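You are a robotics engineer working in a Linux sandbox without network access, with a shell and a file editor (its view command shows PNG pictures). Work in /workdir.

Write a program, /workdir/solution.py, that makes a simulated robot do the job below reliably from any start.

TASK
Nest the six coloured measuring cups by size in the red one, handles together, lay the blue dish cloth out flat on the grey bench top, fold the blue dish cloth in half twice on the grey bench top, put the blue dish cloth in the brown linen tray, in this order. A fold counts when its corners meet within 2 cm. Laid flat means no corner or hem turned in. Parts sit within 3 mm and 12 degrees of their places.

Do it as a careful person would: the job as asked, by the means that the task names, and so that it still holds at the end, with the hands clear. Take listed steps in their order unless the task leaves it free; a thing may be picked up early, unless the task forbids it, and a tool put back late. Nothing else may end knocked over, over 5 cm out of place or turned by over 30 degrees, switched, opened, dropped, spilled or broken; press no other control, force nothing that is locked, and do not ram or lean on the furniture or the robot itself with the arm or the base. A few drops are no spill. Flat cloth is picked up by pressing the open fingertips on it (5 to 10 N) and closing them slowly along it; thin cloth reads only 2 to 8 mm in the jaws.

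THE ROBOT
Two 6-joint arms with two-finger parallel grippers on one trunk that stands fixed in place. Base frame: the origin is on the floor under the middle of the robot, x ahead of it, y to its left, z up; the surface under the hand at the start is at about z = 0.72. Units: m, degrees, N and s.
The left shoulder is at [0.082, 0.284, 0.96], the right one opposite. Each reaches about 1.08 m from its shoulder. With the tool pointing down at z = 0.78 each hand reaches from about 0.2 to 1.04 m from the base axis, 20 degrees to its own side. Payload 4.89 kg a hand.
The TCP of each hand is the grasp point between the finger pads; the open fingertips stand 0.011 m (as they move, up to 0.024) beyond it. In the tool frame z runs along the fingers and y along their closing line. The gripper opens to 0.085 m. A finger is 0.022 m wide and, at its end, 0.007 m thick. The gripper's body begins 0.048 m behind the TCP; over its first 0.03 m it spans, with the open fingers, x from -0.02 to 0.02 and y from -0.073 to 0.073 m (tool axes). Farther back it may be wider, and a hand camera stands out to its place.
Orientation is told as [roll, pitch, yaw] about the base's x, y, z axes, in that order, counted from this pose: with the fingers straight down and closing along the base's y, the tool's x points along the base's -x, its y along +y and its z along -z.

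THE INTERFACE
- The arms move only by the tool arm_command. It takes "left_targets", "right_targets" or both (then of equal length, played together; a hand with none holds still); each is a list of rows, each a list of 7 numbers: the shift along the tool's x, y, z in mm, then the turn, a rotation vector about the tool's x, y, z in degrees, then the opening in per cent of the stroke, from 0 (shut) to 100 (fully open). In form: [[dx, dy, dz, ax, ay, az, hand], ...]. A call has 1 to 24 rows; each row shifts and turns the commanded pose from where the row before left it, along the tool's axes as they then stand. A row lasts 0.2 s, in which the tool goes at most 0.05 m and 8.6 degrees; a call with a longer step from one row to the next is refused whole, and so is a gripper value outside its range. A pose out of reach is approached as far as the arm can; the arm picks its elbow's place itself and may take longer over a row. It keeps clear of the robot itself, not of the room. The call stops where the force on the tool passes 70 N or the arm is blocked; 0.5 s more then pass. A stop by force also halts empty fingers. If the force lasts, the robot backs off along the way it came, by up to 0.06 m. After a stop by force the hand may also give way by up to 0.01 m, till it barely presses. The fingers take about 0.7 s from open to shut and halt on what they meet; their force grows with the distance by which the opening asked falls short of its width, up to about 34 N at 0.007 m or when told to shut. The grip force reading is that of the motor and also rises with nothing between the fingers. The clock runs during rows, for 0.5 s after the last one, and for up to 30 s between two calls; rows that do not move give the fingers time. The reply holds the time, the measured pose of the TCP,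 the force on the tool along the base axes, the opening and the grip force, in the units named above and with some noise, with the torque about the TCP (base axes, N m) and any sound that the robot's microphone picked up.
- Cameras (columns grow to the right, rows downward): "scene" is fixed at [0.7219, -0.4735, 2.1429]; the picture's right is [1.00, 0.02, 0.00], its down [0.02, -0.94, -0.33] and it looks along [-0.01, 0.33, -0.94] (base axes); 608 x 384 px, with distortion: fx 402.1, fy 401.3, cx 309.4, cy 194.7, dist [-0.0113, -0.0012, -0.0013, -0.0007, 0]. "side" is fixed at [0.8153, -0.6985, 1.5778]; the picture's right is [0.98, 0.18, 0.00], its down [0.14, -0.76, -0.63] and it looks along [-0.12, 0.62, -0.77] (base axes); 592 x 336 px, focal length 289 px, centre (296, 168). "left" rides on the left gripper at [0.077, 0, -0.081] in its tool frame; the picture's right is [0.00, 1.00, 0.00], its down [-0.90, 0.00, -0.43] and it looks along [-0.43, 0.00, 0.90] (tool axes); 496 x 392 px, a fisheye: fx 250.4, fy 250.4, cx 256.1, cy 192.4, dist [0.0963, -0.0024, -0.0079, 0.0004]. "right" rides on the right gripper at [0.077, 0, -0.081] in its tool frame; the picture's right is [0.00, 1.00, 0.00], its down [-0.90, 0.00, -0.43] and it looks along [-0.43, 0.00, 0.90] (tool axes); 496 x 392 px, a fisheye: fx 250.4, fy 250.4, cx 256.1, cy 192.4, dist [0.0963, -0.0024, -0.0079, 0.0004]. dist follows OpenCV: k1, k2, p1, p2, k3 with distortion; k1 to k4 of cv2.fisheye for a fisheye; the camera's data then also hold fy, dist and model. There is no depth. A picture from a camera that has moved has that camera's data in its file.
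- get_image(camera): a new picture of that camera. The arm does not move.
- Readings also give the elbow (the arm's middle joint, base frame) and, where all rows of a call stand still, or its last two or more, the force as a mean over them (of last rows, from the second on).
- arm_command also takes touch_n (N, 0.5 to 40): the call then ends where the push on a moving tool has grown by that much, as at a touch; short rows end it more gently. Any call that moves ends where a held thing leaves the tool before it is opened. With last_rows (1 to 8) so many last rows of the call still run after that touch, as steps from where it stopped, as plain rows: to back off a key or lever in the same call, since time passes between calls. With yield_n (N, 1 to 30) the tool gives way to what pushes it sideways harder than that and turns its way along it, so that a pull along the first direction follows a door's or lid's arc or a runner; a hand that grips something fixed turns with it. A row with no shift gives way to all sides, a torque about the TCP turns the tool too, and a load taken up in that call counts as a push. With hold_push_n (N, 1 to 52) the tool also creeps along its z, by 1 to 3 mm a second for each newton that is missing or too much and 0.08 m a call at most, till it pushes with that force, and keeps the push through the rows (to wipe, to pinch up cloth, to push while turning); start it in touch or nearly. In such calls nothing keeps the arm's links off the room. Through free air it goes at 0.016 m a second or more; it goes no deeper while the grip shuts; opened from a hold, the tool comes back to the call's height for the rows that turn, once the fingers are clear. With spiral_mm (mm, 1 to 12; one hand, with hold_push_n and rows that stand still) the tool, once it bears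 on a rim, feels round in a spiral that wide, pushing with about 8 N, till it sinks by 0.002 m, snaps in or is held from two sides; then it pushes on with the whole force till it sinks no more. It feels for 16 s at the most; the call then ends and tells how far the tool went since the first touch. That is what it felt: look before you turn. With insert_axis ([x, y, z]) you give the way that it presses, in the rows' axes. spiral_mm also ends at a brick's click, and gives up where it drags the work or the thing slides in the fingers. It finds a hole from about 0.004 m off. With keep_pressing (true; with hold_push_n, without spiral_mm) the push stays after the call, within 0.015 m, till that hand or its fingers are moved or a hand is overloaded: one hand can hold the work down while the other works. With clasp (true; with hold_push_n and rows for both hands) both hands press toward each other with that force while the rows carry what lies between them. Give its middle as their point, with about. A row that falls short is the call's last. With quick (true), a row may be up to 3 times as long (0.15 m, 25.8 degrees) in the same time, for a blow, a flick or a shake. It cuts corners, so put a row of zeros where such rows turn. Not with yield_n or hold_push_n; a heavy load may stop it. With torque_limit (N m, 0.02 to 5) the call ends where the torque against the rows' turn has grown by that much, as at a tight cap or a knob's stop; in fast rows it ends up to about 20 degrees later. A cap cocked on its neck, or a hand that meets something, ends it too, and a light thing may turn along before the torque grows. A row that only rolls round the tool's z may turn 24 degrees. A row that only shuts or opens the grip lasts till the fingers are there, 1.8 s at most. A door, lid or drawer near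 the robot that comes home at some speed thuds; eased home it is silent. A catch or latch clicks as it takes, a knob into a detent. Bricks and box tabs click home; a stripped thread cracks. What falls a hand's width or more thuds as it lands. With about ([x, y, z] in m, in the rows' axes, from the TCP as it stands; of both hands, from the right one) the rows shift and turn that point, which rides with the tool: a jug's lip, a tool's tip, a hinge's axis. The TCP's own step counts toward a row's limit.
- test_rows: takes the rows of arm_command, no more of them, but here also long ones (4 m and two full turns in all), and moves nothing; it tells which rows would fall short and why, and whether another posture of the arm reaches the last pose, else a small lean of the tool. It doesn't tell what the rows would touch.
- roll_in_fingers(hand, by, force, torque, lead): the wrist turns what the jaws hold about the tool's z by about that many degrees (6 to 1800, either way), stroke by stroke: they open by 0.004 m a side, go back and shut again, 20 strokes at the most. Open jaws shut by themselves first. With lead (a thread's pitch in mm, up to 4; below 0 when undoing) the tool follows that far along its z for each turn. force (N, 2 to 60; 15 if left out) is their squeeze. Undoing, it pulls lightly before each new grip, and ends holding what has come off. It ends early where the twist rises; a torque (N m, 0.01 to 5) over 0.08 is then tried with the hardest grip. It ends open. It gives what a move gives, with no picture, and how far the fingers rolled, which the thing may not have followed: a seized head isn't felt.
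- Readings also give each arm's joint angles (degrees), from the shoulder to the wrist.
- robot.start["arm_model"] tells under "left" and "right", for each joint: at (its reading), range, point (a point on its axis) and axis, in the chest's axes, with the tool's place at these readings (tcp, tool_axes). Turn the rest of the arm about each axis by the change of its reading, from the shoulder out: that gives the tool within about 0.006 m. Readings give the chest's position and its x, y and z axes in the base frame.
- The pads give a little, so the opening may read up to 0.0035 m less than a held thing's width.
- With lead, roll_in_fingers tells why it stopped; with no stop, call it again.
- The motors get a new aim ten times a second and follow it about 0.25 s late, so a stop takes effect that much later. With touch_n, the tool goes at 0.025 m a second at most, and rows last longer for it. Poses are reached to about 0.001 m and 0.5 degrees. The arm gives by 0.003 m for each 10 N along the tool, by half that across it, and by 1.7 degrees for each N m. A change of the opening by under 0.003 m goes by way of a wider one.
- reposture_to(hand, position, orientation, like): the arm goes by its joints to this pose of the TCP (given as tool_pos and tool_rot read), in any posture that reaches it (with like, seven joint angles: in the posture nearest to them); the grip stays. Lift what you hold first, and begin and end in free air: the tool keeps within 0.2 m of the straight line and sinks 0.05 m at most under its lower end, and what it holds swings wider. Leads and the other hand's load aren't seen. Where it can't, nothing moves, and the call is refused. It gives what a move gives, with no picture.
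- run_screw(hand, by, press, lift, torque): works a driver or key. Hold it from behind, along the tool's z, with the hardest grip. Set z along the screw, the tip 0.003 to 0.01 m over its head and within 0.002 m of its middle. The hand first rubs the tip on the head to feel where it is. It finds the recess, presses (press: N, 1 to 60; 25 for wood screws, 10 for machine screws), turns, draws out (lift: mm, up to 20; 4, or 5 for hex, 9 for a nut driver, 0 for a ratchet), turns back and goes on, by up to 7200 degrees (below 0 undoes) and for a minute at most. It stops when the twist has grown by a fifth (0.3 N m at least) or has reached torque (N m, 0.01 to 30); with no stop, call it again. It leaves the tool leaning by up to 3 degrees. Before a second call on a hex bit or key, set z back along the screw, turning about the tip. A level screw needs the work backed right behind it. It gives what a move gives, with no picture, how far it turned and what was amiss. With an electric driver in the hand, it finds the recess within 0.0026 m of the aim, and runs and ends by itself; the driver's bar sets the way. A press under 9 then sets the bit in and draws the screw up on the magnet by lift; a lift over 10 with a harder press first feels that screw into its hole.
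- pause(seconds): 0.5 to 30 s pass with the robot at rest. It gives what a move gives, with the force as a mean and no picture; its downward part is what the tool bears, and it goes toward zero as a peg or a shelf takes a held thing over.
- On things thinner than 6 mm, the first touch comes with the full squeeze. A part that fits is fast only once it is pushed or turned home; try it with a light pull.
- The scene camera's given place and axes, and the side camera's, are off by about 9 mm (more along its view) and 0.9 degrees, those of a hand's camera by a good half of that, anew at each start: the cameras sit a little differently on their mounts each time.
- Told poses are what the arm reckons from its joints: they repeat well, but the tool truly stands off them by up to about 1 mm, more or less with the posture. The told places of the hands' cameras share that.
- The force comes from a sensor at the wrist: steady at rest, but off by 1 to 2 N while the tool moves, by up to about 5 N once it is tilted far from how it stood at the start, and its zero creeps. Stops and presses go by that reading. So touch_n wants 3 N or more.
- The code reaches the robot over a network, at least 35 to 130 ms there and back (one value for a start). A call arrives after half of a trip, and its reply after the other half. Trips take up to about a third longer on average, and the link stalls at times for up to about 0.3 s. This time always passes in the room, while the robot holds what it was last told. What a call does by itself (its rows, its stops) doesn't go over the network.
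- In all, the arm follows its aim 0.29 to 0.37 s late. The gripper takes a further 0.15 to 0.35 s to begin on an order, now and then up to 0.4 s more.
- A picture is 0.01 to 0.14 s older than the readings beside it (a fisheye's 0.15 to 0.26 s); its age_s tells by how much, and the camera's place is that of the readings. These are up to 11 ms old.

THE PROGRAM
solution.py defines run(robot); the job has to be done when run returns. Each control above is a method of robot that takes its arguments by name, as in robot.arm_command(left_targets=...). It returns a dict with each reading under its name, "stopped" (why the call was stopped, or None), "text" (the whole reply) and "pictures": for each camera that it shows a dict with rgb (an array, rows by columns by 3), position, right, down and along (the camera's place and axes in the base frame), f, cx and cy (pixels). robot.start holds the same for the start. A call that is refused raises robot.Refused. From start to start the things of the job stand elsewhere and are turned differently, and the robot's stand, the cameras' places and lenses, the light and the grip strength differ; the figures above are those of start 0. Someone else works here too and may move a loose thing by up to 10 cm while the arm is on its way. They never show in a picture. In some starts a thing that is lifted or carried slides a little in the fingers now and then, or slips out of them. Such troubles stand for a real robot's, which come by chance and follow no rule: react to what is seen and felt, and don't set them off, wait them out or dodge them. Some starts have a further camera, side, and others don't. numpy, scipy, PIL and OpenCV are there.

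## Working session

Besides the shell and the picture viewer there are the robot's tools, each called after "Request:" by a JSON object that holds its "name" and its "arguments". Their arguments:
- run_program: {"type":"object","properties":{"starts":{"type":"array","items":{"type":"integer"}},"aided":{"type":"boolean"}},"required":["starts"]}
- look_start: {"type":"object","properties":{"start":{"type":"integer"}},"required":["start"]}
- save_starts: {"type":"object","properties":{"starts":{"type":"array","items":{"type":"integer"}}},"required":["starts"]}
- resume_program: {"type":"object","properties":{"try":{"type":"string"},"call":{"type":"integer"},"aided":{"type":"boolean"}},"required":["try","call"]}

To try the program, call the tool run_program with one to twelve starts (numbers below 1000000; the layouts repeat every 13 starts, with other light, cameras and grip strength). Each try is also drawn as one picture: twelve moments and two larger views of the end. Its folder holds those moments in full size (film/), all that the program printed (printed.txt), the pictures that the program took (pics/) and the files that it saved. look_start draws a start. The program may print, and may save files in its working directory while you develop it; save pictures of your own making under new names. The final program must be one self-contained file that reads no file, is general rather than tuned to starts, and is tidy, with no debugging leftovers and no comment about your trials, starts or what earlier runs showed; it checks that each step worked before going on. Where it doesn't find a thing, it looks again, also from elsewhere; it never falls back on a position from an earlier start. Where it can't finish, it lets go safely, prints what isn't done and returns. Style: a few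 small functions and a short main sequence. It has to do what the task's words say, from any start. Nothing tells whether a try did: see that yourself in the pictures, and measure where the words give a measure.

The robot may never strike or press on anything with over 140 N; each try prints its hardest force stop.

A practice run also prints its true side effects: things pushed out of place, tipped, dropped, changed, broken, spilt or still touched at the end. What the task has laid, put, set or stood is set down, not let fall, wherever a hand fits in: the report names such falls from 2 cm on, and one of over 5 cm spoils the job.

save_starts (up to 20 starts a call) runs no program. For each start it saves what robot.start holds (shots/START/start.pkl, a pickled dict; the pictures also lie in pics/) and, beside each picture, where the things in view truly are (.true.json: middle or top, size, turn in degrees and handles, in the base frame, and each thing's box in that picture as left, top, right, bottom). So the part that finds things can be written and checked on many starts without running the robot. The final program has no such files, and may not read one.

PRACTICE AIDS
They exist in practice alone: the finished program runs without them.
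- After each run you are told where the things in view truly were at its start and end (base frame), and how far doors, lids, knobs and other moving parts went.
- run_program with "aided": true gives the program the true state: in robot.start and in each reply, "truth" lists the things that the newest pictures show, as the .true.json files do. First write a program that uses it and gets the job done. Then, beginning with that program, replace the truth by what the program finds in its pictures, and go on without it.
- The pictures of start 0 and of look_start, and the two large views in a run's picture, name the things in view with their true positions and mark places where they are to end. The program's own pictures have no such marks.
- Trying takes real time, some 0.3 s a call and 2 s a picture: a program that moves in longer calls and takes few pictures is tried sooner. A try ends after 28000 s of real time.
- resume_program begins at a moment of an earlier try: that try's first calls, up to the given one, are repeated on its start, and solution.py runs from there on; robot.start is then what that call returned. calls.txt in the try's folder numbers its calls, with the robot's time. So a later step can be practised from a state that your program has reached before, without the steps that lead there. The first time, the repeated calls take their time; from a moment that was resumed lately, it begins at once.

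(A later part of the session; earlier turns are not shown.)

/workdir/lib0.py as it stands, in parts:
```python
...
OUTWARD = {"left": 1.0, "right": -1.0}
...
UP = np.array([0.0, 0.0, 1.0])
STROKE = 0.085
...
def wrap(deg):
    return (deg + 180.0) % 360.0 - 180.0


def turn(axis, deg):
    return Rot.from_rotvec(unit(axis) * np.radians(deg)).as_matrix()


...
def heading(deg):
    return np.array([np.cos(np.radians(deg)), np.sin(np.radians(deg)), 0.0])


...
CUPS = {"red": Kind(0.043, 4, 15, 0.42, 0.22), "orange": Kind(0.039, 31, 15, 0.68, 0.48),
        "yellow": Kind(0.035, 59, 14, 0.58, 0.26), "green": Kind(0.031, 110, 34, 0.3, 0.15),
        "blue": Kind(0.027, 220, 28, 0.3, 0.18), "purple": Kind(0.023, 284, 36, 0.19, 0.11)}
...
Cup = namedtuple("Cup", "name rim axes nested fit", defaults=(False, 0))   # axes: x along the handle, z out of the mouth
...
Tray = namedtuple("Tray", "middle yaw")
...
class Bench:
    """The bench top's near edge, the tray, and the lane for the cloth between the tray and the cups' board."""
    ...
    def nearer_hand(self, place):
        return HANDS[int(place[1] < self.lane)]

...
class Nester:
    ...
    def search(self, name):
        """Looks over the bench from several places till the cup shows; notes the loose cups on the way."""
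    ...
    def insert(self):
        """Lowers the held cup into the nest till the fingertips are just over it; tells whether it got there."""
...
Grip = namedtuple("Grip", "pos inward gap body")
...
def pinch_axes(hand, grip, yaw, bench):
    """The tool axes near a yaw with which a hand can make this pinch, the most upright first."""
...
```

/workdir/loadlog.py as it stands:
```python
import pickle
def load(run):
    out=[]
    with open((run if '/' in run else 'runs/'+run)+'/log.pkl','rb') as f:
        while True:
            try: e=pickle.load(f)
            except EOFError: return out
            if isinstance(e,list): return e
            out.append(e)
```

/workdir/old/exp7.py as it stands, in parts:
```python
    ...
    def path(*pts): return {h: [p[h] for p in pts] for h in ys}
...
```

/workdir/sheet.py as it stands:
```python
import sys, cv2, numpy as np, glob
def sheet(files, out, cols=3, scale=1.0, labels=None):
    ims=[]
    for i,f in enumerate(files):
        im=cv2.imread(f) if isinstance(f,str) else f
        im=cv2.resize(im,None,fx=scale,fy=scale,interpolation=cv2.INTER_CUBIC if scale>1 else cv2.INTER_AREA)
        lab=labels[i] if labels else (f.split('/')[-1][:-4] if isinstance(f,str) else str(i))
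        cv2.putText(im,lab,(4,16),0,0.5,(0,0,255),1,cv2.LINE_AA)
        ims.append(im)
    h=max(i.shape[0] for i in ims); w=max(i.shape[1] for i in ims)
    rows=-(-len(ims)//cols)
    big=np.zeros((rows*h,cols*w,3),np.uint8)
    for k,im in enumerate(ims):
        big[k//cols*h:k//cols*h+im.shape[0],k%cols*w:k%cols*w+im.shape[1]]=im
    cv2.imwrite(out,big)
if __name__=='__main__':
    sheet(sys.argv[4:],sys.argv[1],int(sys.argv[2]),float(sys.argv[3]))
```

View /workdir/view/a.png

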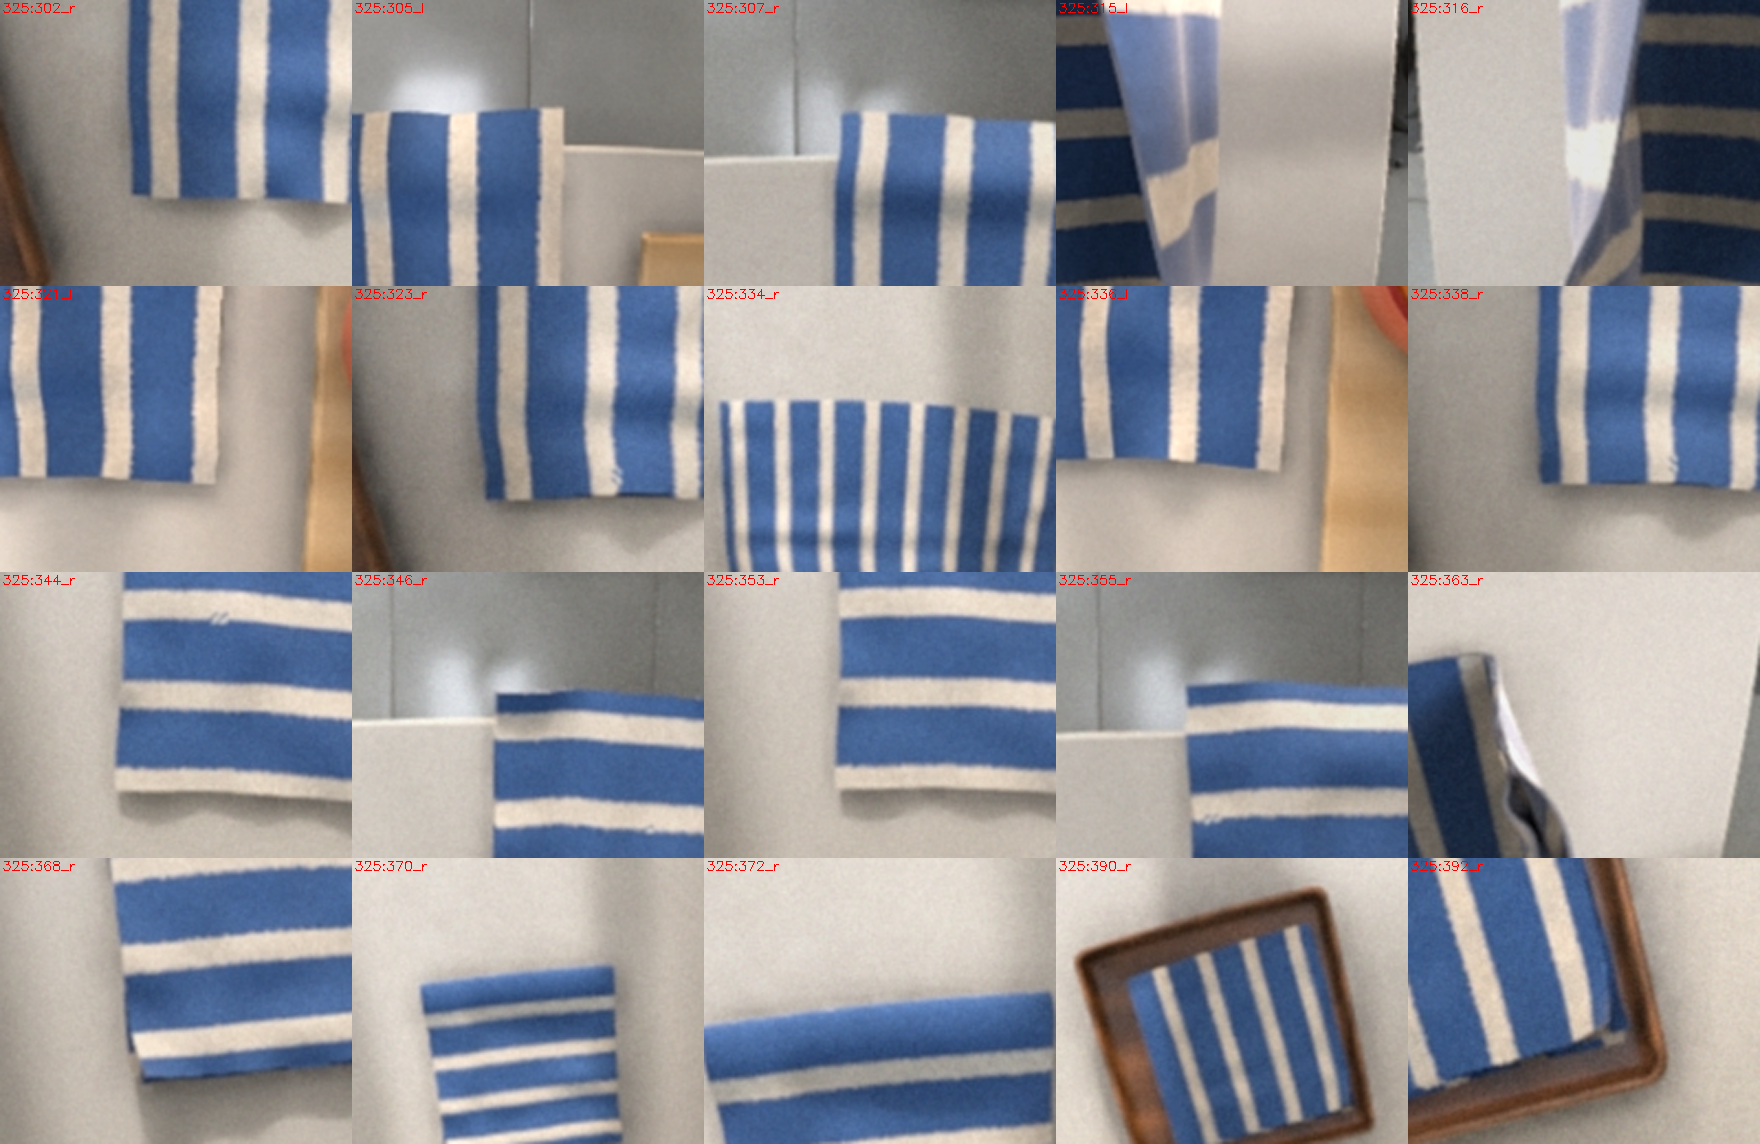

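```bash
cd /workdir; grep -h "^PH" runs/070_start317/out.txt
```

```text
PH #56 bit1   -296    6  65 | -295    4  69 | 303 [2.0, 2.0] 0.794 585.5
PH #59 laid1    -8    2  31 |  -24   -7  37 | 44 [1.7, 2.0] 0.758 595.0
PH #60 let1     14    1   0 |   -6   -4  19 | 20 [40.5, 39.4] 0.74 604.6
PH #63 fold1    14    1   0 |   -5   -4  17 | 18 [70.0, 70.0] 0.738 640.5
PH #66 bit2    142   -6   1 |  141    7   1 | -139   -2  64 | -143    2  74 | 294 [2.7, 2.7] 0.794 678.0
PH #68 laid2     7   -5   1 |    7    9   1 |   -8   -4  27 |   -4   -1  34 | 36 [2.7, 2.7] 0.755 687.0
PH #70 fold2     0   -4   1 |    0   10   1 |   -6   -6   8 |    7   -1   1 | 18 [40.5, 40.1] 0.741 699.6
PH #72 slid      1   -4   1 |   -1   10   1 |   -5   -6   8 |    6    0   1 | 18 [40.5, 65.3] 0.741 720.7
PH #73 taken     0   -4   1 |   -1   10   1 |   -6   -6   8 |    7    0   1 | 18 [40.5, 4.4] 0.758 731.8
PH #74 laidT     1   -4   6 |   -1    9   6 |   -7   -6  12 |    7    0   6 | 17 [40.5, 4.4] 0.764 751.0
PH #75 tray      0   -4   6 |    0   10   6 |   -7   -6  12 |    7    0   6 | 18 [40.5, 40.1] 0.746 759.7
```

```bash
cd /workdir && for r in runs/052_* runs/057_* runs/060_* runs/063_* runs/067_* runs/070_*; do a=$(grep "^PH.* fold2" $r/out.txt | tail -1 | cut -d' ' -f3- | cut -c7-75); b=$(grep "^PH.* tray" $r/out.txt | tail -1 | cut -d' ' -f3- | cut -c7-75); echo "${r:5:3}_${r: -3} $a  || $b"; done | sed 's/  */ /g'
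```

```text
052_219 -2 -2 16 | 0 -2 1 | -2 1 20 | 4 3 15 | 19 [ || -5 8 6 | -25 2 8 | 11 -7 41 | 19 -3 37 | 53 [
052_220 || 
052_221 || 
052_222 2 -1 3 | 2 -2 1 | -5 0 5 | -1 2 4 | 8 [3 || -79 115 1 | 19 -77 32 | -19 -94 6 | 79 56 1 | 219 
052_223 3 -1 3 | 4 -2 1 | -5 2 6 | 0 1 4 | 11 [ || -6 39 6 | 1 53 9 | -6 -57 6 | 11 -36 7 | 110 
052_224 3 -1 3 | 2 0 1 | -6 1 9 | -1 0 8 | 11 [ || 3 -1 7 | 5 3 6 | -7 0 14 | 0 -1 13 | 15 [
052_225 2 -2 3 | 2 -1 1 | -3 2 8 | -3 2 6 | 9 [3 || 0 -4 9 | 3 0 6 | -3 1 12 | 0 3 12 | 9 [3
052_226 1 -1 3 | 2 -1 1 | -10 -1 13 | 7 4 3 | 20 [ || -1 -4 7 | 8 1 6 | -12 2 17 | 4 1 8 | 23 [
052_227 2 -3 2 | 5 -1 1 | -7 2 8 | 0 3 7 | 15 [ || -3 -3 7 | 22 0 6 | -13 3 13 | -6 0 11 | 36 [
052_228 0 1 9 | 2 -3 1 | -5 -1 15 | 4 4 10 | 16 [ || -7 -9 13 | 2 5 6 | -3 -2 16 | 8 6 8 | 21 [
052_229 || 
052_230 3 -1 2 | 5 1 1 | -6 0 6 | -1 1 4 | 12 [ || 17 -17 6 | -40 3 6 | 10 5 9 | 14 9 8 | 61 [
057_231 1 -1 2 | 0 4 1 | -4 -3 7 | 4 0 3 | 10 [ || 2 -1 7 | 4 3 6 | -8 -1 11 | 2 -1 8 | 13 [
057_232 0 2 3 | 0 0 1 | -5 -2 7 | 3 0 4 | 9 [4 || 4 -1 7 | -1 -3 6 | -12 5 11 | 9 -1 8 | 22 [
057_233 4 -1 2 | 2 -3 1 | -10 3 20 | 2 1 5 | 23 [ || 7 -2 6 | 2 -5 6 | -15 5 23 | 7 2 10 | 28 [
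057_234 1 1 3 | 1 1 1 | -2 -2 5 | 1 -1 4 | 6 [3 || 7 2 11 | 7 1 6 | -8 -2 10 | -5 -1 9 | 16 [
057_235 2 3 6 | -1 1 5 | -3 -4 7 | 3 1 8 | 9 [4 || 2 2 10 | -2 0 9 | -3 -3 12 | 4 0 12 | 8 [4
057_236 3 0 3 | 2 1 1 | -5 0 6 | 0 -2 3 | 9 [4 || 2 0 8 | -1 -1 6 | -3 3 11 | 2 -1 9 | 7 [4
057_237 1 -2 3 | 0 -3 1 | -6 0 13 | 3 4 6 | 14 [ || 8 3 7 | 5 2 6 | -24 -13 11 | 11 7 10 | 40 [
057_238 || 
057_239 2 1 3 | -2 -1 1 | 0 -2 6 | 1 2 4 | 5 [4 || 3 1 8 | -1 -1 6 | -3 -2 11 | 1 1 10 | 7 [4
057_240 0 -1 3 | -2 0 1 | -1 -1 7 | 3 1 6 | 7 [4 || 1 0 8 | -4 0 6 | -2 -1 11 | 5 1 10 | 9 [4
057_241 2 0 2 | 1 0 1 | -2 -1 12 | -2 0 9 | 12 [ || 4 -3 9 | 2 -6 9 | -11 5 20 | 5 4 9 | 20 [
057_242 2 3 2 | 0 -4 1 | -3 -2 10 | 1 3 3 | 10 [ || 3 3 7 | 0 -1 6 | -6 -4 14 | 3 2 8 | 13 [
060_243 || 
060_244 1 2 3 | 1 -1 1 | -5 -2 7 | 1 1 6 | 9 [4 || 3 2 7 | 0 0 6 | -9 -4 11 | 6 2 11 | 16 [
060_245 || 
060_246 6 -3 5 | 5 -3 1 | 0 -4 10 | -11 11 8 | 22 [ || 10 0 9 | 9 0 6 | -11 -11 11 | -8 11 21 | 25 [
060_247 -3 -6 3 | -5 -3 1 | 4 9 8 | 4 -1 3 | 17 [ || -1 -10 8 | -4 -8 6 | 0 19 15 | 5 -2 9 | 29 [
060_248 -3 -7 15 | 5 9 1 | 0 3 17 | -1 -3 18 | 23 [ || 0 -9 10 | 2 11 6 | -3 1 16 | 1 -2 16 | 20 [
060_249 2 -1 3 | 2 -1 1 | -6 -1 10 | 1 2 13 | 12 [ || 5 -2 8 | 11 -2 6 | -12 0 15 | -4 4 20 | 25 [
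060_250 2 2 4 | -1 -3 4 | -3 -1 8 | 2 3 8 | 8 [4 || 1 1 9 | 0 -3 9 | -5 -1 13 | 3 2 14 | 9 [4
060_251 -2 -2 2 | 0 -1 1 | 1 3 5 | 3 -1 3 | 6 [4 || -1 -1 7 | -2 -2 6 | -1 3 10 | 3 0 8 | 6 [4
060_252 5 -4 3 | 0 -4 1 | -12 10 6 | 7 -3 4 | 23 [ || 6 -4 7 | 1 -4 6 | -13 14 11 | 6 -5 9 | 27 [
060_253 1 -2 2 | 4 -1 1 | -5 1 10 | 1 2 10 | 13 [ || 5 -2 7 | 4 -2 6 | -14 1 11 | 4 3 14 | 20 [
060_254 4 0 2 | 3 -1 1 | -9 0 5 | 2 2 4 | 13 [ || 4 0 8 | 5 0 6 | -12 -3 11 | 3 2 9 | 18 [
063_255 3 -2 3 | 3 2 1 | -7 -1 6 | 1 1 5 | 12 [ || 1 -1 8 | 16 3 6 | -13 -2 10 | -3 0 10 | 30 [
063_256 1 0 2 | -1 -3 1 | -5 1 9 | 4 2 2 | 11 [ || 2 0 7 | 0 -3 6 | -5 1 13 | 4 2 8 | 11 [
063_257 1 -2 1 | 3 4 1 | -4 0 18 | 1 -3 9 | 19 [ || 4 -1 7 | 1 1 6 | -6 1 23 | 1 -1 13 | 19 [
063_258 1 -2 3 | 1 -1 1 | -2 1 13 | 0 2 9 | 13 [ || -2 -2 7 | 2 0 6 | -3 0 16 | 2 2 13 | 11 [
063_259 0 -1 3 | 0 -2 1 | -1 1 8 | 2 2 6 | 8 [4 || 1 -1 7 | -1 -3 6 | -2 3 10 | 2 1 8 | 7 [4
063_260 || 
063_261 1 -3 3 | 1 -1 1 | -3 4 6 | 0 -1 4 | 8 [4 || 1 -3 8 | 0 -2 6 | -3 4 11 | 2 0 9 | 9 [4
063_262 4 2 2 | 0 0 1 | -4 -2 5 | 0 0 4 | 9 [4 || 3 1 7 | 0 0 6 | -4 0 10 | 1 -2 8 | 7 [4
063_263 0 -2 2 | 1 0 1 | -4 -1 8 | 1 2 6 | 9 [3 || 2 0 7 | 3 1 6 | -6 -3 11 | 2 2 9 | 11 [
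063_264 0 -2 2 | 3 -1 1 | -2 2 6 | -2 2 4 | 8 [4 || 6 0 7 | 5 0 6 | -18 -4 10 | 6 4 10 | 25 [
063_265 3 -5 1 | -14 11 1 | 5 -5 6 | 8 -2 6 | 26 [ || 0 0 7 | -1 -2 6 | -3 0 11 | 4 2 11 | 8 [4
063_266 1 -1 3 | 2 -1 1 | -5 3 18 | 3 0 4 | 19 [ || 2 -2 7 | 0 -3 6 | -6 4 22 | 4 1 8 | 18 [
067_267 -1 1 4 | -3 1 2 | 0 -3 7 | 5 1 7 | 9 [4 || 1 1 8 | -2 0 7 | -2 -1 12 | 4 0 11 | 7 [4
067_268 3 0 2 | 0 -2 1 | -4 0 7 | 0 1 5 | 9 [3 || 2 0 7 | -1 -2 6 | -2 0 11 | 1 1 9 | 6 [3
067_269 2 0 8 | 2 1 6 | -3 0 10 | -2 0 8 | 6 [4 || 3 2 11 | 2 2 9 | -4 -2 12 | 0 -1 11 | 8 [4
067_270 -6 -1 2 | -4 2 1 | 3 1 6 | 6 0 2 | 12 [ || 0 -2 8 | -1 0 6 | -2 2 12 | 3 0 8 | 7 [3
067_271 -3 -2 2 | -6 -2 1 | 3 1 5 | 8 3 2 | 15 [ || 0 -1 7 | -3 0 6 | -1 1 10 | 5 1 8 | 9 [3
067_272 -1 -1 3 | -1 -1 1 | -1 -1 7 | 2 3 3 | 6 [3 || 1 0 7 | -2 -2 6 | -2 -1 11 | 3 3 8 | 8 [3
067_273 -6 -1 3 | -6 -1 1 | 2 -1 8 | 8 3 1 | 15 [ || -1 -2 8 | -3 -1 6 | -2 1 12 | 6 3 8 | 10 [
067_274 -3 -2 2 | 1 1 1 | 0 1 7 | 3 -1 2 | 7 [4 || -1 -3 8 | -1 -1 6 | -1 3 12 | 4 0 8 | 7 [4
067_275 -5 -2 2 | -1 1 1 | 0 -1 6 | 6 1 4 | 12 [ || -1 -1 8 | -1 0 6 | -2 0 12 | 4 2 10 | 7 [3
067_276 2 2 2 | -1 0 1 | -3 0 6 | 1 -1 4 | 7 [4 || 2 1 7 | -1 -1 6 | -3 2 11 | 3 -1 9 | 7 [4
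067_277 -6 -1 3 | -7 0 1 | 4 -1 5 | 9 1 1 | 16 [ || -1 0 8 | -3 -1 6 | -2 -2 13 | 6 3 8 | 11 [
067_278 -11 4 11 | 0 1 1 | 4 -1 21 | 8 -3 20 | 22 [ || -12 9 9 | 3 -3 6 | 2 -1 14 | 7 -5 11 | 23 [
070_312 0 2 2 | -3 -1 1 | -2 -1 9 | 4 -1 2 | 9 [4 || 2 1 7 | -2 -1 6 | -3 0 14 | 3 0 8 | 9 [4
070_313 || 
070_314 0 1 3 | 3 -1 1 | -3 0 13 | -1 0 12 | 13 [ || 2 0 7 | 0 -2 6 | -2 1 16 | 1 0 15 | 11 [
070_315 2 1 3 | 2 1 1 | -3 -1 6 | -1 -1 5 | 7 [4 || 2 0 8 | 0 0 6 | -3 1 11 | 0 0 10 | 6 [4
070_316 1 0 2 | -5 -1 1 | 1 1 6 | 4 -1 4 | 9 [4 || 2 0 8 | -3 0 6 | -3 0 11 | 4 0 9 | 7 [4
070_317 0 -4 1 | 0 10 1 | -6 -6 8 | 7 -1 1 | 18 [ || 0 -4 6 | 0 10 6 | -7 -6 12 | 7 0 6 | 18 [
070_318 1 0 6 | -1 -1 1 | -3 0 9 | 4 0 8 | 9 [4 || 2 1 9 | -1 0 6 | -5 -1 14 | 4 1 13 | 9 [4
070_319 0 0 2 | 0 0 1 | 0 1 6 | 2 -1 4 | 5 [4 || -4 1 8 | 10 2 7 | -5 -2 10 | -1 -1 9 | 16 [
070_320 -1 -1 2 | 0 2 1 | 0 -2 8 | 1 1 6 | 8 [4 || 0 0 8 | 0 0 6 | -1 -1 15 | 1 1 15 | 9 [4
070_321 0 -1 2 | 2 0 1 | -2 2 6 | 2 -1 4 | 7 [4 || 1 -1 8 | 0 -2 6 | -3 4 11 | 2 -1 9 | 8 [4
070_322 -1 -1 4 | 0 0 2 | -1 -1 7 | 4 1 6 | 6 [4 || 0 -1 9 | 0 -1 7 | -3 1 11 | 3 1 10 | 6 [4
070_323 -2 -1 3 | -4 0 1 | 2 0 9 | 6 0 8 | 12 [ || 0 0 8 | -2 0 6 | -2 0 13 | 4 0 13 | 9 [4
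```

```bash
cd /workdir && cat > /tmp/l2.py <<'EOF'
import sys,re
sys.path.insert(0,'/workdir')
from lib0 import *
from loadlog import load
for run in sys.argv[1:]:
    txt=open(run+'/out.txt').read()
    if 'stroke' not in txt: continue
    L=load(run); T={}
    for e in L:
        for t in e[2].get('truth',[]): T[t['name']]=t
    b=Bench.__new__(Bench); b.edge=T['grey bench top']['top'][0]-0.345; tr=T['linen tray']; b.tray=Tray(np.array(tr['top']),wrap(4*tr['yaw'])/4)
    bo=T['drying board']; b.board=np.array([bo['centre'][0],bo['centre'][1]-0.125,0.72])
    r=np.array(T['red nesting cup']['centre'])
    b.nest=[Cup(n,r+[0,-0.0275,0.028+0.004*i],turn(UP,90),i>0) for i,n in enumerate(CUPS)]
    for m in re.finditer(r'(CLOSE|PH) #(\d+) (.*)\n((?:stroke.*\n|!!.*\n)+)',txt):
        i=int(m[2])+3*(m[1]=='CLOSE')
        try: oc=[np.array(next(t for t in L[j][2]['truth'] if t['name']=='blue dish cloth')['own_corners']) for j in (i,i+1)]
        except Exception: continue
        out=[]
        for s in re.finditer(r'stroke \[(.*), (.*)\] (\S+) (\S+) (\S+)',m[4]):
            pos=np.array([float(s[1]),float(s[2]),0.72]); d=float(s[4]); hand=b.nearer_hand(pos); res=[]
            for sw in (0,15,-15,30,-30,45,-45):
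                inward=heading(float(s[3])+sw); pin=pos+(d+0.02)*inward
                for stroke in np.minimum(2*d+np.array([0.03,0.018]),STROKE):
                    o=next(pinch_axes(hand,Grip(pin,inward,stroke,inward),-45*OUTWARD[hand],b),None)
                    if o: break
                res.append((sw,o[0] if o else 99))
            best=min(res,key=lambda r:r[1])
            out.append('%s%d'%(hand[0],res[0][1])+('(%d@%d)'%best[::-1] if res[0][1] else ''))
        nxt=re.search(r'CLOSE #\d+ \S+ \S+ (\S+)',txt[m.end():])
        print(run[5:8],run[-3:],m[1],' '.join(out),'shift %d'%(1000*np.linalg.norm((oc[1]-oc[0]).mean(0))), (m[3].split()[2]+' -> '+(nxt[1] if nxt else '?')) if m[1]=='CLOSE' else '')
EOF
python /tmp/l2.py runs/057_* runs/060_* runs/063_* runs/067_* runs/070_*
```

```text
057 233 CLOSE l0 r0 shift 2 t9,t13 -> t13
057 233 CLOSE l0 shift 0 t13 -> t13
057 233 CLOSE l0 shift 3 t10 -> ok
057 234 CLOSE l0 l0 shift 1 c13,c13 -> ok
057 235 CLOSE l0 shift 0 t13 -> t12
057 235 CLOSE l0 shift 1 t12 -> ok
057 237 CLOSE l0 l8(0@15) l16(0@-15) l0 l0 l0 r0 r99(0@-30) r0 r0 shift 22 c19,c19,c37,c37,c33,c33,c27,c27,c18,c18 -> c33,c33,c31,c31,c19,c19,c16,c16
057 237 CLOSE l99(99@0) l99(99@0) l99(99@0) l99(99@0) r0 r0 r0 r0 shift 0 c33,c33,c31,c31,c19,c19,c16,c16 -> c19,c19,c35,c35,c33,c33,c20,c20
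060 243 CLOSE l0 l0 l0 l16(0@-15) l24(0@15) r0 r0 r0 r0 r0 shift 43 c32,c32,c33,c33,c32,c32,c31,c31,c32,c32 -> c27,c27,c31,c31,c30,c30,c31,c31,c33,c33
060 243 CLOSE l16(0@-15) l24(0@15) l0 l0 l0 r0 r0 r0 r0 r0 shift 47 c32,c32,c32,c32,c31,c31,c32,c32,c31,c31 -> c39,c39,c39,c39,c37,c37,c35,c35,c32,c32
060 245 CLOSE l8(8@0) l16(16@0) l0 l24(16@15) l0 l99(16@45) r8(8@0) r8(0@15) r0 r8(0@15) shift 3 c24,c24,c21,c21,c25,c25,c39,c39,t9,t6 -> c17,c17,c17,c17,c17,c17,c31,c31,t12,t6
060 245 CLOSE l0 r0 r0 shift 1 c26,c26,t9 -> ok
060 246 CLOSE l0 r0 r0 shift 2 c12,c12,t13 -> t15
060 246 CLOSE r0 shift 0 t15 -> t16
060 246 CLOSE r0 shift 4 t16 -> t9
060 247 CLOSE l24(0@-30) l0 l0 l0 r0 r0 r0 r0 shift 32 c13,c13,c29,c29,c31,c31,c34,c34 -> c39,c39,c30,c30,c34,c34
060 248 CLOSE l0 r0 shift 2 c13,c13 -> ok
060 249 CLOSE r0 shift 2 t13 -> t8
060 250 CLOSE l16(0@30) l0 l8(0@-15) l0 l99(99@0) l0 l99(99@0) l0 l99(99@0) r0 r99(99@0) r0 r99(99@0) r0 r0 shift 50 c29,c29,c29,c29,c27,c27,c27,c27,c28,c28,c14,c14,t11,t12,t9 -> c34,c34,c32,c32,c34,c34,c36,c36,c37,c37,t11
060 250 CLOSE l0 shift 0 t10 -> t8
063 257 CLOSE l0 l0 r0 r0 r0 shift 1 c14,c14,c14,c14,t11 -> ok
063 260 CLOSE l0 shift 0 t7 -> ok
063 260 CLOSE l99(16@30) l0 l0 r0 r0 r0 r0 r0 r0 r0 shift 3 c12,c12,c12,c12,c16,c16,c13,c13,c14,c14 -> c15,c15,c17,c17,c14,c14
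063 260 CLOSE l99(8@45) l0 r0 r0 r0 r0 shift 1 c15,c15,c17,c17,c14,c14 -> c18,c18,c19,c19,c12,c12
063 263 CLOSE l0 shift 1 t10 -> t9
063 265 CLOSE r0 shift 3 t9 -> ok
067 268 CLOSE l0 r0 shift 1 c19,c19 -> ok
067 269 CLOSE l0 r0 r0 shift 189 t12,t9,t13 -> c17,c17,c23,c23,c16,c16,t8
067 269 CLOSE l0 l0 l0 l0 l0 r0 r0 shift 0 c17,c17,c23,c23,c16,c16,t8 -> c14,c14,c16,c16,c11,c11
067 269 CLOSE l0 l0 l0 l0 r0 r0 shift 1 c14,c14,c16,c16,c11,c11 -> c12,c12,c15,c15
067 269 CLOSE l0 l0 l0 r0 shift 0 c12,c12,c15,c15 -> c13,c13,c13,c13
067 269 CLOSE l0 r0 shift 0 c18,c18 -> ok
067 272 CLOSE l0 r0 shift 19 t12,t7 -> t10,t9
067 272 CLOSE l0 shift 0 t8 -> ok
067 274 CLOSE r0 shift 2 t12 -> ok
067 276 CLOSE r0 shift 0 t14 -> t13
067 278 CLOSE l0 shift 0 t12 -> t11
067 278 CLOSE l0 shift 2 t10 -> ok
067 278 CLOSE l0 l0 r0 r0 shift 48 c15,c15,t12,t10 -> c14,c14,t10
067 278 CLOSE l0 r0 r0 shift 2 c14,c14,t10 -> ok
070 312 CLOSE l0 shift 0 t11 -> t10
070 312 CLOSE l0 shift 1 t10 -> ok
070 312 PH l16(0@30) r0 shift 2 
070 314 PH l16(0@30) r0 shift 14 
070 315 PH l16(0@30) r0 shift 3 
070 316 PH l16(0@30) r0 shift 2 
070 317 PH l8(0@15) r0 shift 0 
070 318 CLOSE l0 shift 1 t10 -> t8
070 318 CLOSE r0 shift 2 t17 -> t10
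070 318 CLOSE r0 shift 1 t10 -> t8
070 318 PH l8(0@30) r0 shift 1 
070 319 CLOSE r0 shift 0 t7 -> t8
070 319 PH l8(0@15) r0 shift 34 
070 319 PH l8(0@15) r0 shift 0 
070 320 PH l16(0@30) r0 shift 16 
070 320 PH l8(0@15) r0 shift 1 
070 321 CLOSE r0 shift 2 t8 -> ok
070 321 PH l16(0@30) r0 shift 0 
070 322 PH l8(0@15) r0 shift 1 
070 323 PH l8(0@15) r0 shift 3 
```

```bash
cd /workdir && grep -n "CLOSE\|stroke\|SEE\|SHORT" runs/067_start269/out.txt | cut -c1-190 | head -30; grep -n "CLOSE\|stroke\|SHORT" runs/067_start278/out.txt | cut -c1-190 | head -30; grep -n "CLOSE\|stroke\|SHORT" runs/067_start272/out.txt | cut -c1-190 | head; cat row.py
```

```text
13:SEE 0 #26 p t 158.2 area 0.170 [87, 83] ('open', 0.21, [168, 97, 43, 194], 0.796) plan facing 1 yaw -7 span 0.224/0.280 away 1
16:SEE 1 #27 p t 198.6 area 0.514 [99, 77] ('open', 0.54, [298, 303, 159, 214], 0.76) plan facing 1 yaw 50 span 0.220/0.220 away 1
17:!!SHORT left 216.4 [0.5934, -0.009, 0.7962] [0.5929, -0.0087, 0.7732] stopped in row 4 (left hand): the held thing left the tool; the commanded pose is now the measured one 0.0 [-0.1, -0.
18:!!SHORT right 216.4 [0.7684, -0.1521, 0.7958] [0.7675, -0.1524, 0.7729] stopped in row 4 (left hand): the held thing left the tool; the commanded pose is now the measured one 0.0031 [-0.1
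20:SEE 2 #28 p t 223.9 area 0.523 [95, 87] ('open', 0.55, [299, 287, 175, 211], 0.76) plan facing 0 yaw -54 span 0.199/0.240 away 0
23:SEE 3 #29 p t 258.2 area 0.671 [92, 96, 87, 82] ('open', 0.7, [288, 330, 241, 158], 0.768) plan facing 0 yaw -78 span 0.226/0.240 away 1
26:SEE 4 #30 open t 297.1 area 0.940 [] ('open', 0.98, [317, 301, 314, 327], 0.735) None
27:CLOSE #31 310.0 wbbw t12,t9,t13 | ([317, 301, 314, 327], 0.735, [1, 19, 15, 22])
28:stroke [0.845, 0.139] -135 0.0138 310.0
29:stroke [0.849, -0.175] 133 0.009 319.7
30:stroke [0.535, -0.183] 48 0.0122 332.6
31:SEE 5 #38 p t 352.4 area 0.595 [93] ('open', 0.6, [317, 176, 184, 203], 0.82) plan facing 1 yaw 50 span 0.115/0.115 away 1
34:SEE 6 #39 p t 382.2 area 0.621 [99, 90] ('open', 0.64, [282, 251, 213, 172], 0.754) plan facing 1 yaw -78 span 0.268/0.280 away 1
37:SEE 7 #40 p t 415.5 area 0.847 [99, 99, 76, 75] ('open', 0.88, [266, 304, 329, 311], 0.754) plan facing 0 yaw 0 span 0.229/0.240 away 0
40:SEE 8 #41 p t 441.8 area 0.971 [94, 94, 94, 93] ('open', 1.0, [328, 325, 331, 326], 0.734) plan facing 1 yaw -90 span 0.280/0.280 away 1
43:SEE 9 #42 open t 484.4 area 0.900 [] ('open', 0.94, [323, 305, 325, 332], 0.738) None
44:CLOSE #43 497.2 bwwb c17,c17,c23,c23,c16,c16,t8 | ([323, 305, 325, 332], 0.738, [7, 2, 3, 6])
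45:stroke [0.745, 0.124] -84 0.0168 497.2
46:stroke [0.813, 0.123] -84 0.0238 506.8
47:stroke [0.534, 0.112] -43 0.0086 515.7
48:stroke [0.846, 0.054] -174 0.0175 527.4
49:stroke [0.532, 0.022] 6 0.0175 537.2
50:stroke [0.844, -0.185] 96 0.0238 546.9
51:stroke [0.777, -0.191] 96 0.0168 559.4
52:SEE 10 #47 open t 570.9 area 0.926 [] ('open', 0.96, [330, 312, 330, 336], 0.734) None
53:CLOSE #48 583.7 bwwb c14,c14,c16,c16,c11,c11 | ([330, 312, 330, 336], 0.734, [1, 3, 4, 2])
54:stroke [0.815, 0.129] -84 0.0165 583.7
55:stroke [0.747, 0.127] -84 0.0115 593.1
56:stroke [0.848, 0.055] -174 0.0143 602.3
57:stroke [0.531, 0.022] 6 0.0143 612.7
17:!!SHORT left 217.8 [0.7567, -0.1003, 0.7974] [0.7567, -0.0998, 0.7767] stopped in row 4 (right hand): the held thing left the tool; the commanded pose is now the measured one 0.0023 [-0.1
18:!!SHORT right 217.8 [0.8898, -0.148, 0.799] [0.8891, -0.1483, 0.7786] stopped in row 4 (right hand): the held thing left the tool; the commanded pose is now the measured one 0.0 [-0.4, -0
21:!!SHORT left 243.3 [0.8283, -0.0007, 0.7955] [0.8279, -0.0009, 0.7906] stopped in row 4 (right hand): the held thing left the tool; the commanded pose is now the measured one 0.0021 [0.0,
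22:!!SHORT right 243.3 [0.7651, -0.1324, 0.7958] [0.764, -0.1328, 0.789] stopped in row 4 (right hand): the held thing left the tool; the commanded pose is now the measured one 0.0 [0.3, -0.
43:CLOSE #36 461.1 bwwb t12 | ([316, 329, 329, 322], 0.732, [20, 1, 3, 1])
44:stroke [0.571, 0.109] -47 0.0124 461.1
46:CLOSE #41 486.4 bwwb t11 | ([315, 329, 329, 320], 0.732, [21, 1, 4, 1])
51:CLOSE #47 555.5 bwwb t10 | ([326, 334, 333, 322], 0.73, [1, 4, 2, 12])
52:stroke [0.9, 0.097] -136 0.0103 555.5
54:CLOSE #52 581.6 bwwb ok | ([333, 334, 333, 328], 0.729, [2, 4, 2, 3])
83:CLOSE #74 801.7 bwwb c15,c15,t12,t10 | ([316, 325, 327, 319], 0.74, [23, 2, 8, 1])
84:stroke [0.582, 0.104] -49 0.0128 801.7
85:stroke [0.738, 0.096] -91 0.0155 811.5
86:stroke [0.891, -0.216] 135 0.0101 820.8
87:stroke [0.733, -0.222] 89 0.0155 832.7
89:CLOSE #80 871.0 bwwb c14,c14,t10 | ([329, 324, 330, 332], 0.736, [2, 1, 7, 1])
90:stroke [0.739, 0.098] -91 0.0147 871.0
91:stroke [0.895, -0.213] 136 0.0101 880.2
92:stroke [0.734, -0.22] 89 0.0147 892.1
94:CLOSE #85 916.8 bwwb ok | ([327, 332, 333, 333], 0.73, [2, 1, 1, 1])
6:!!SHORT left 91.2 [0.6762, 0.2172, 0.8769] [0.7407, 0.2246, 0.8943] stopped in row 11 (left hand): the held thing left the tool; the commanded pose is now the measured one 0.0 [1.4, 1.4, -
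9:!!SHORT left 129.2 [0.4751, 0.111, 0.7809] [0.4762, 0.1099, 0.8317] None 0.0588 [-0.9, 7.2, -6.4]
11:!!SHORT left 131.7 [0.4402, 0.0956, 0.842] [0.4773, 0.1095, 0.8303] None 0.0749 [2.5, 8.4, -5.3]
40:CLOSE #52 496.0 bwwb t12,t7 | ([316, 329, 322, 320], 0.735, [24, 1, 9, 5])
41:stroke [0.495, 0.128] -47 0.0121 496.0
42:stroke [0.812, -0.189] 136 0.0076 505.7
44:CLOSE #57 531.7 bwwb t10,t9 | ([318, 329, 323, 316], 0.733, [22, 1, 9, 6])
49:CLOSE #63 599.0 bwwb t8 | ([331, 333, 333, 327], 0.732, [1, 4, 2, 7])
50:stroke [0.798, 0.123] -135 0.0085 599.0
52:CLOSE #68 623.5 bwwb ok | ([333, 333, 333, 329], 0.731, [1, 4, 1, 4])
"""row.py SCALE run idx... : logged pictures side by side -> view/a.png"""
import sys,pickle,cv2,numpy as np
from sheet import sheet
from loadlog import load
L=load(sys.argv[2]); ims=[];labs=[]
for i in map(int,sys.argv[3:]):
    tag,cam,r=L[i]; im=r['pictures'][cam]['rgb'][:,:,::-1].astype(np.float32)
    if cam=='side': im=cv2.resize(im[20:270,90:406],(496,392),interpolation=cv2.INTER_CUBIC)
    ims.append(np.clip(im*min(2,235/np.percentile(im,99)),0,255).astype(np.uint8)); labs.append(f'#{i} {tag} {cam}')
s=float(sys.argv[1]); sheet(ims,'view/a.png',min(len(ims),int(1950/(496*s))),s,labs)
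```

```bash
cd /workdir && python - <<'EOF'
from loadlog import load
import numpy as np
for run,idx in (('runs/067_start269',(34,35,36,37,38)),('runs/067_start278',(77,78,79)),('runs/067_start272',(55,56))):
    L=load(run)
    for i in idx:
        c=[t for t in L[i][2]['truth'] if t['name']=='blue dish cloth']
        print(run[-3:],i,L[i][1],L[i][2]['time_s'],c and (c[0]['own_corners'],c[0]['top_z']),L[i][2]['left_finger_gap'],L[i][2]['right_finger_gap'])
EOF
python row.py 0.95 runs/067_start269 35 36 37 38
```

```text
269 34 left 310.0 ([[0.86, -0.167, 0.73], [0.838, 0.133, 0.721], [0.524, 0.146, 0.724], [0.543, -0.18, 0.733]], 0.735) 0.0459 0.0459
269 35 right 346.7 ([[0.847, 0.229, 0.721], [0.697, 0.312, 0.761], [0.583, 0.169, 0.738], [0.653, -0.022, 0.733]], 0.82) 0.0575 0.0544
269 36 right 348.6 ([[0.847, 0.229, 0.721], [0.697, 0.312, 0.761], [0.583, 0.169, 0.738], [0.653, -0.022, 0.733]], 0.82) 0.0575 0.0544
269 37 right 350.5 ([[0.847, 0.229, 0.721], [0.697, 0.312, 0.761], [0.583, 0.169, 0.738], [0.653, -0.022, 0.733]], 0.82) 0.0575 0.0544
269 38 right 352.4 ([[0.847, 0.229, 0.721], [0.697, 0.312, 0.761], [0.583, 0.169, 0.738], [0.653, -0.022, 0.733]], 0.82) 0.0575 0.0544
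278 77 left 801.7 ([[0.906, 0.109, 0.722], [0.894, -0.215, 0.74], [0.567, -0.221, 0.723], [0.59, 0.097, 0.721]], 0.74) 0.0179 0.0179
278 78 right 845.2 ([[0.875, 0.144, 0.722], [0.868, -0.18, 0.735], [0.539, -0.185, 0.724], [0.554, 0.141, 0.721]], 0.735) 0.0608 0.0611
278 79 right 858.3 ([[0.904, 0.112, 0.722], [0.9, -0.212, 0.736], [0.57, -0.22, 0.723], [0.575, 0.112, 0.721]], 0.736) 0.0185 0.0185
272 55 left 496.0 ([[0.82, 0.139, 0.722], [0.809, -0.19, 0.735], [0.487, -0.198, 0.721], [0.505, 0.121, 0.721]], 0.735) 0.0463 0.046
272 56 right 520.2 ([[0.81, 0.147, 0.722], [0.79, -0.181, 0.733], [0.467, -0.18, 0.721], [0.492, 0.135, 0.721]], 0.733) 0.0541 0.0452
```

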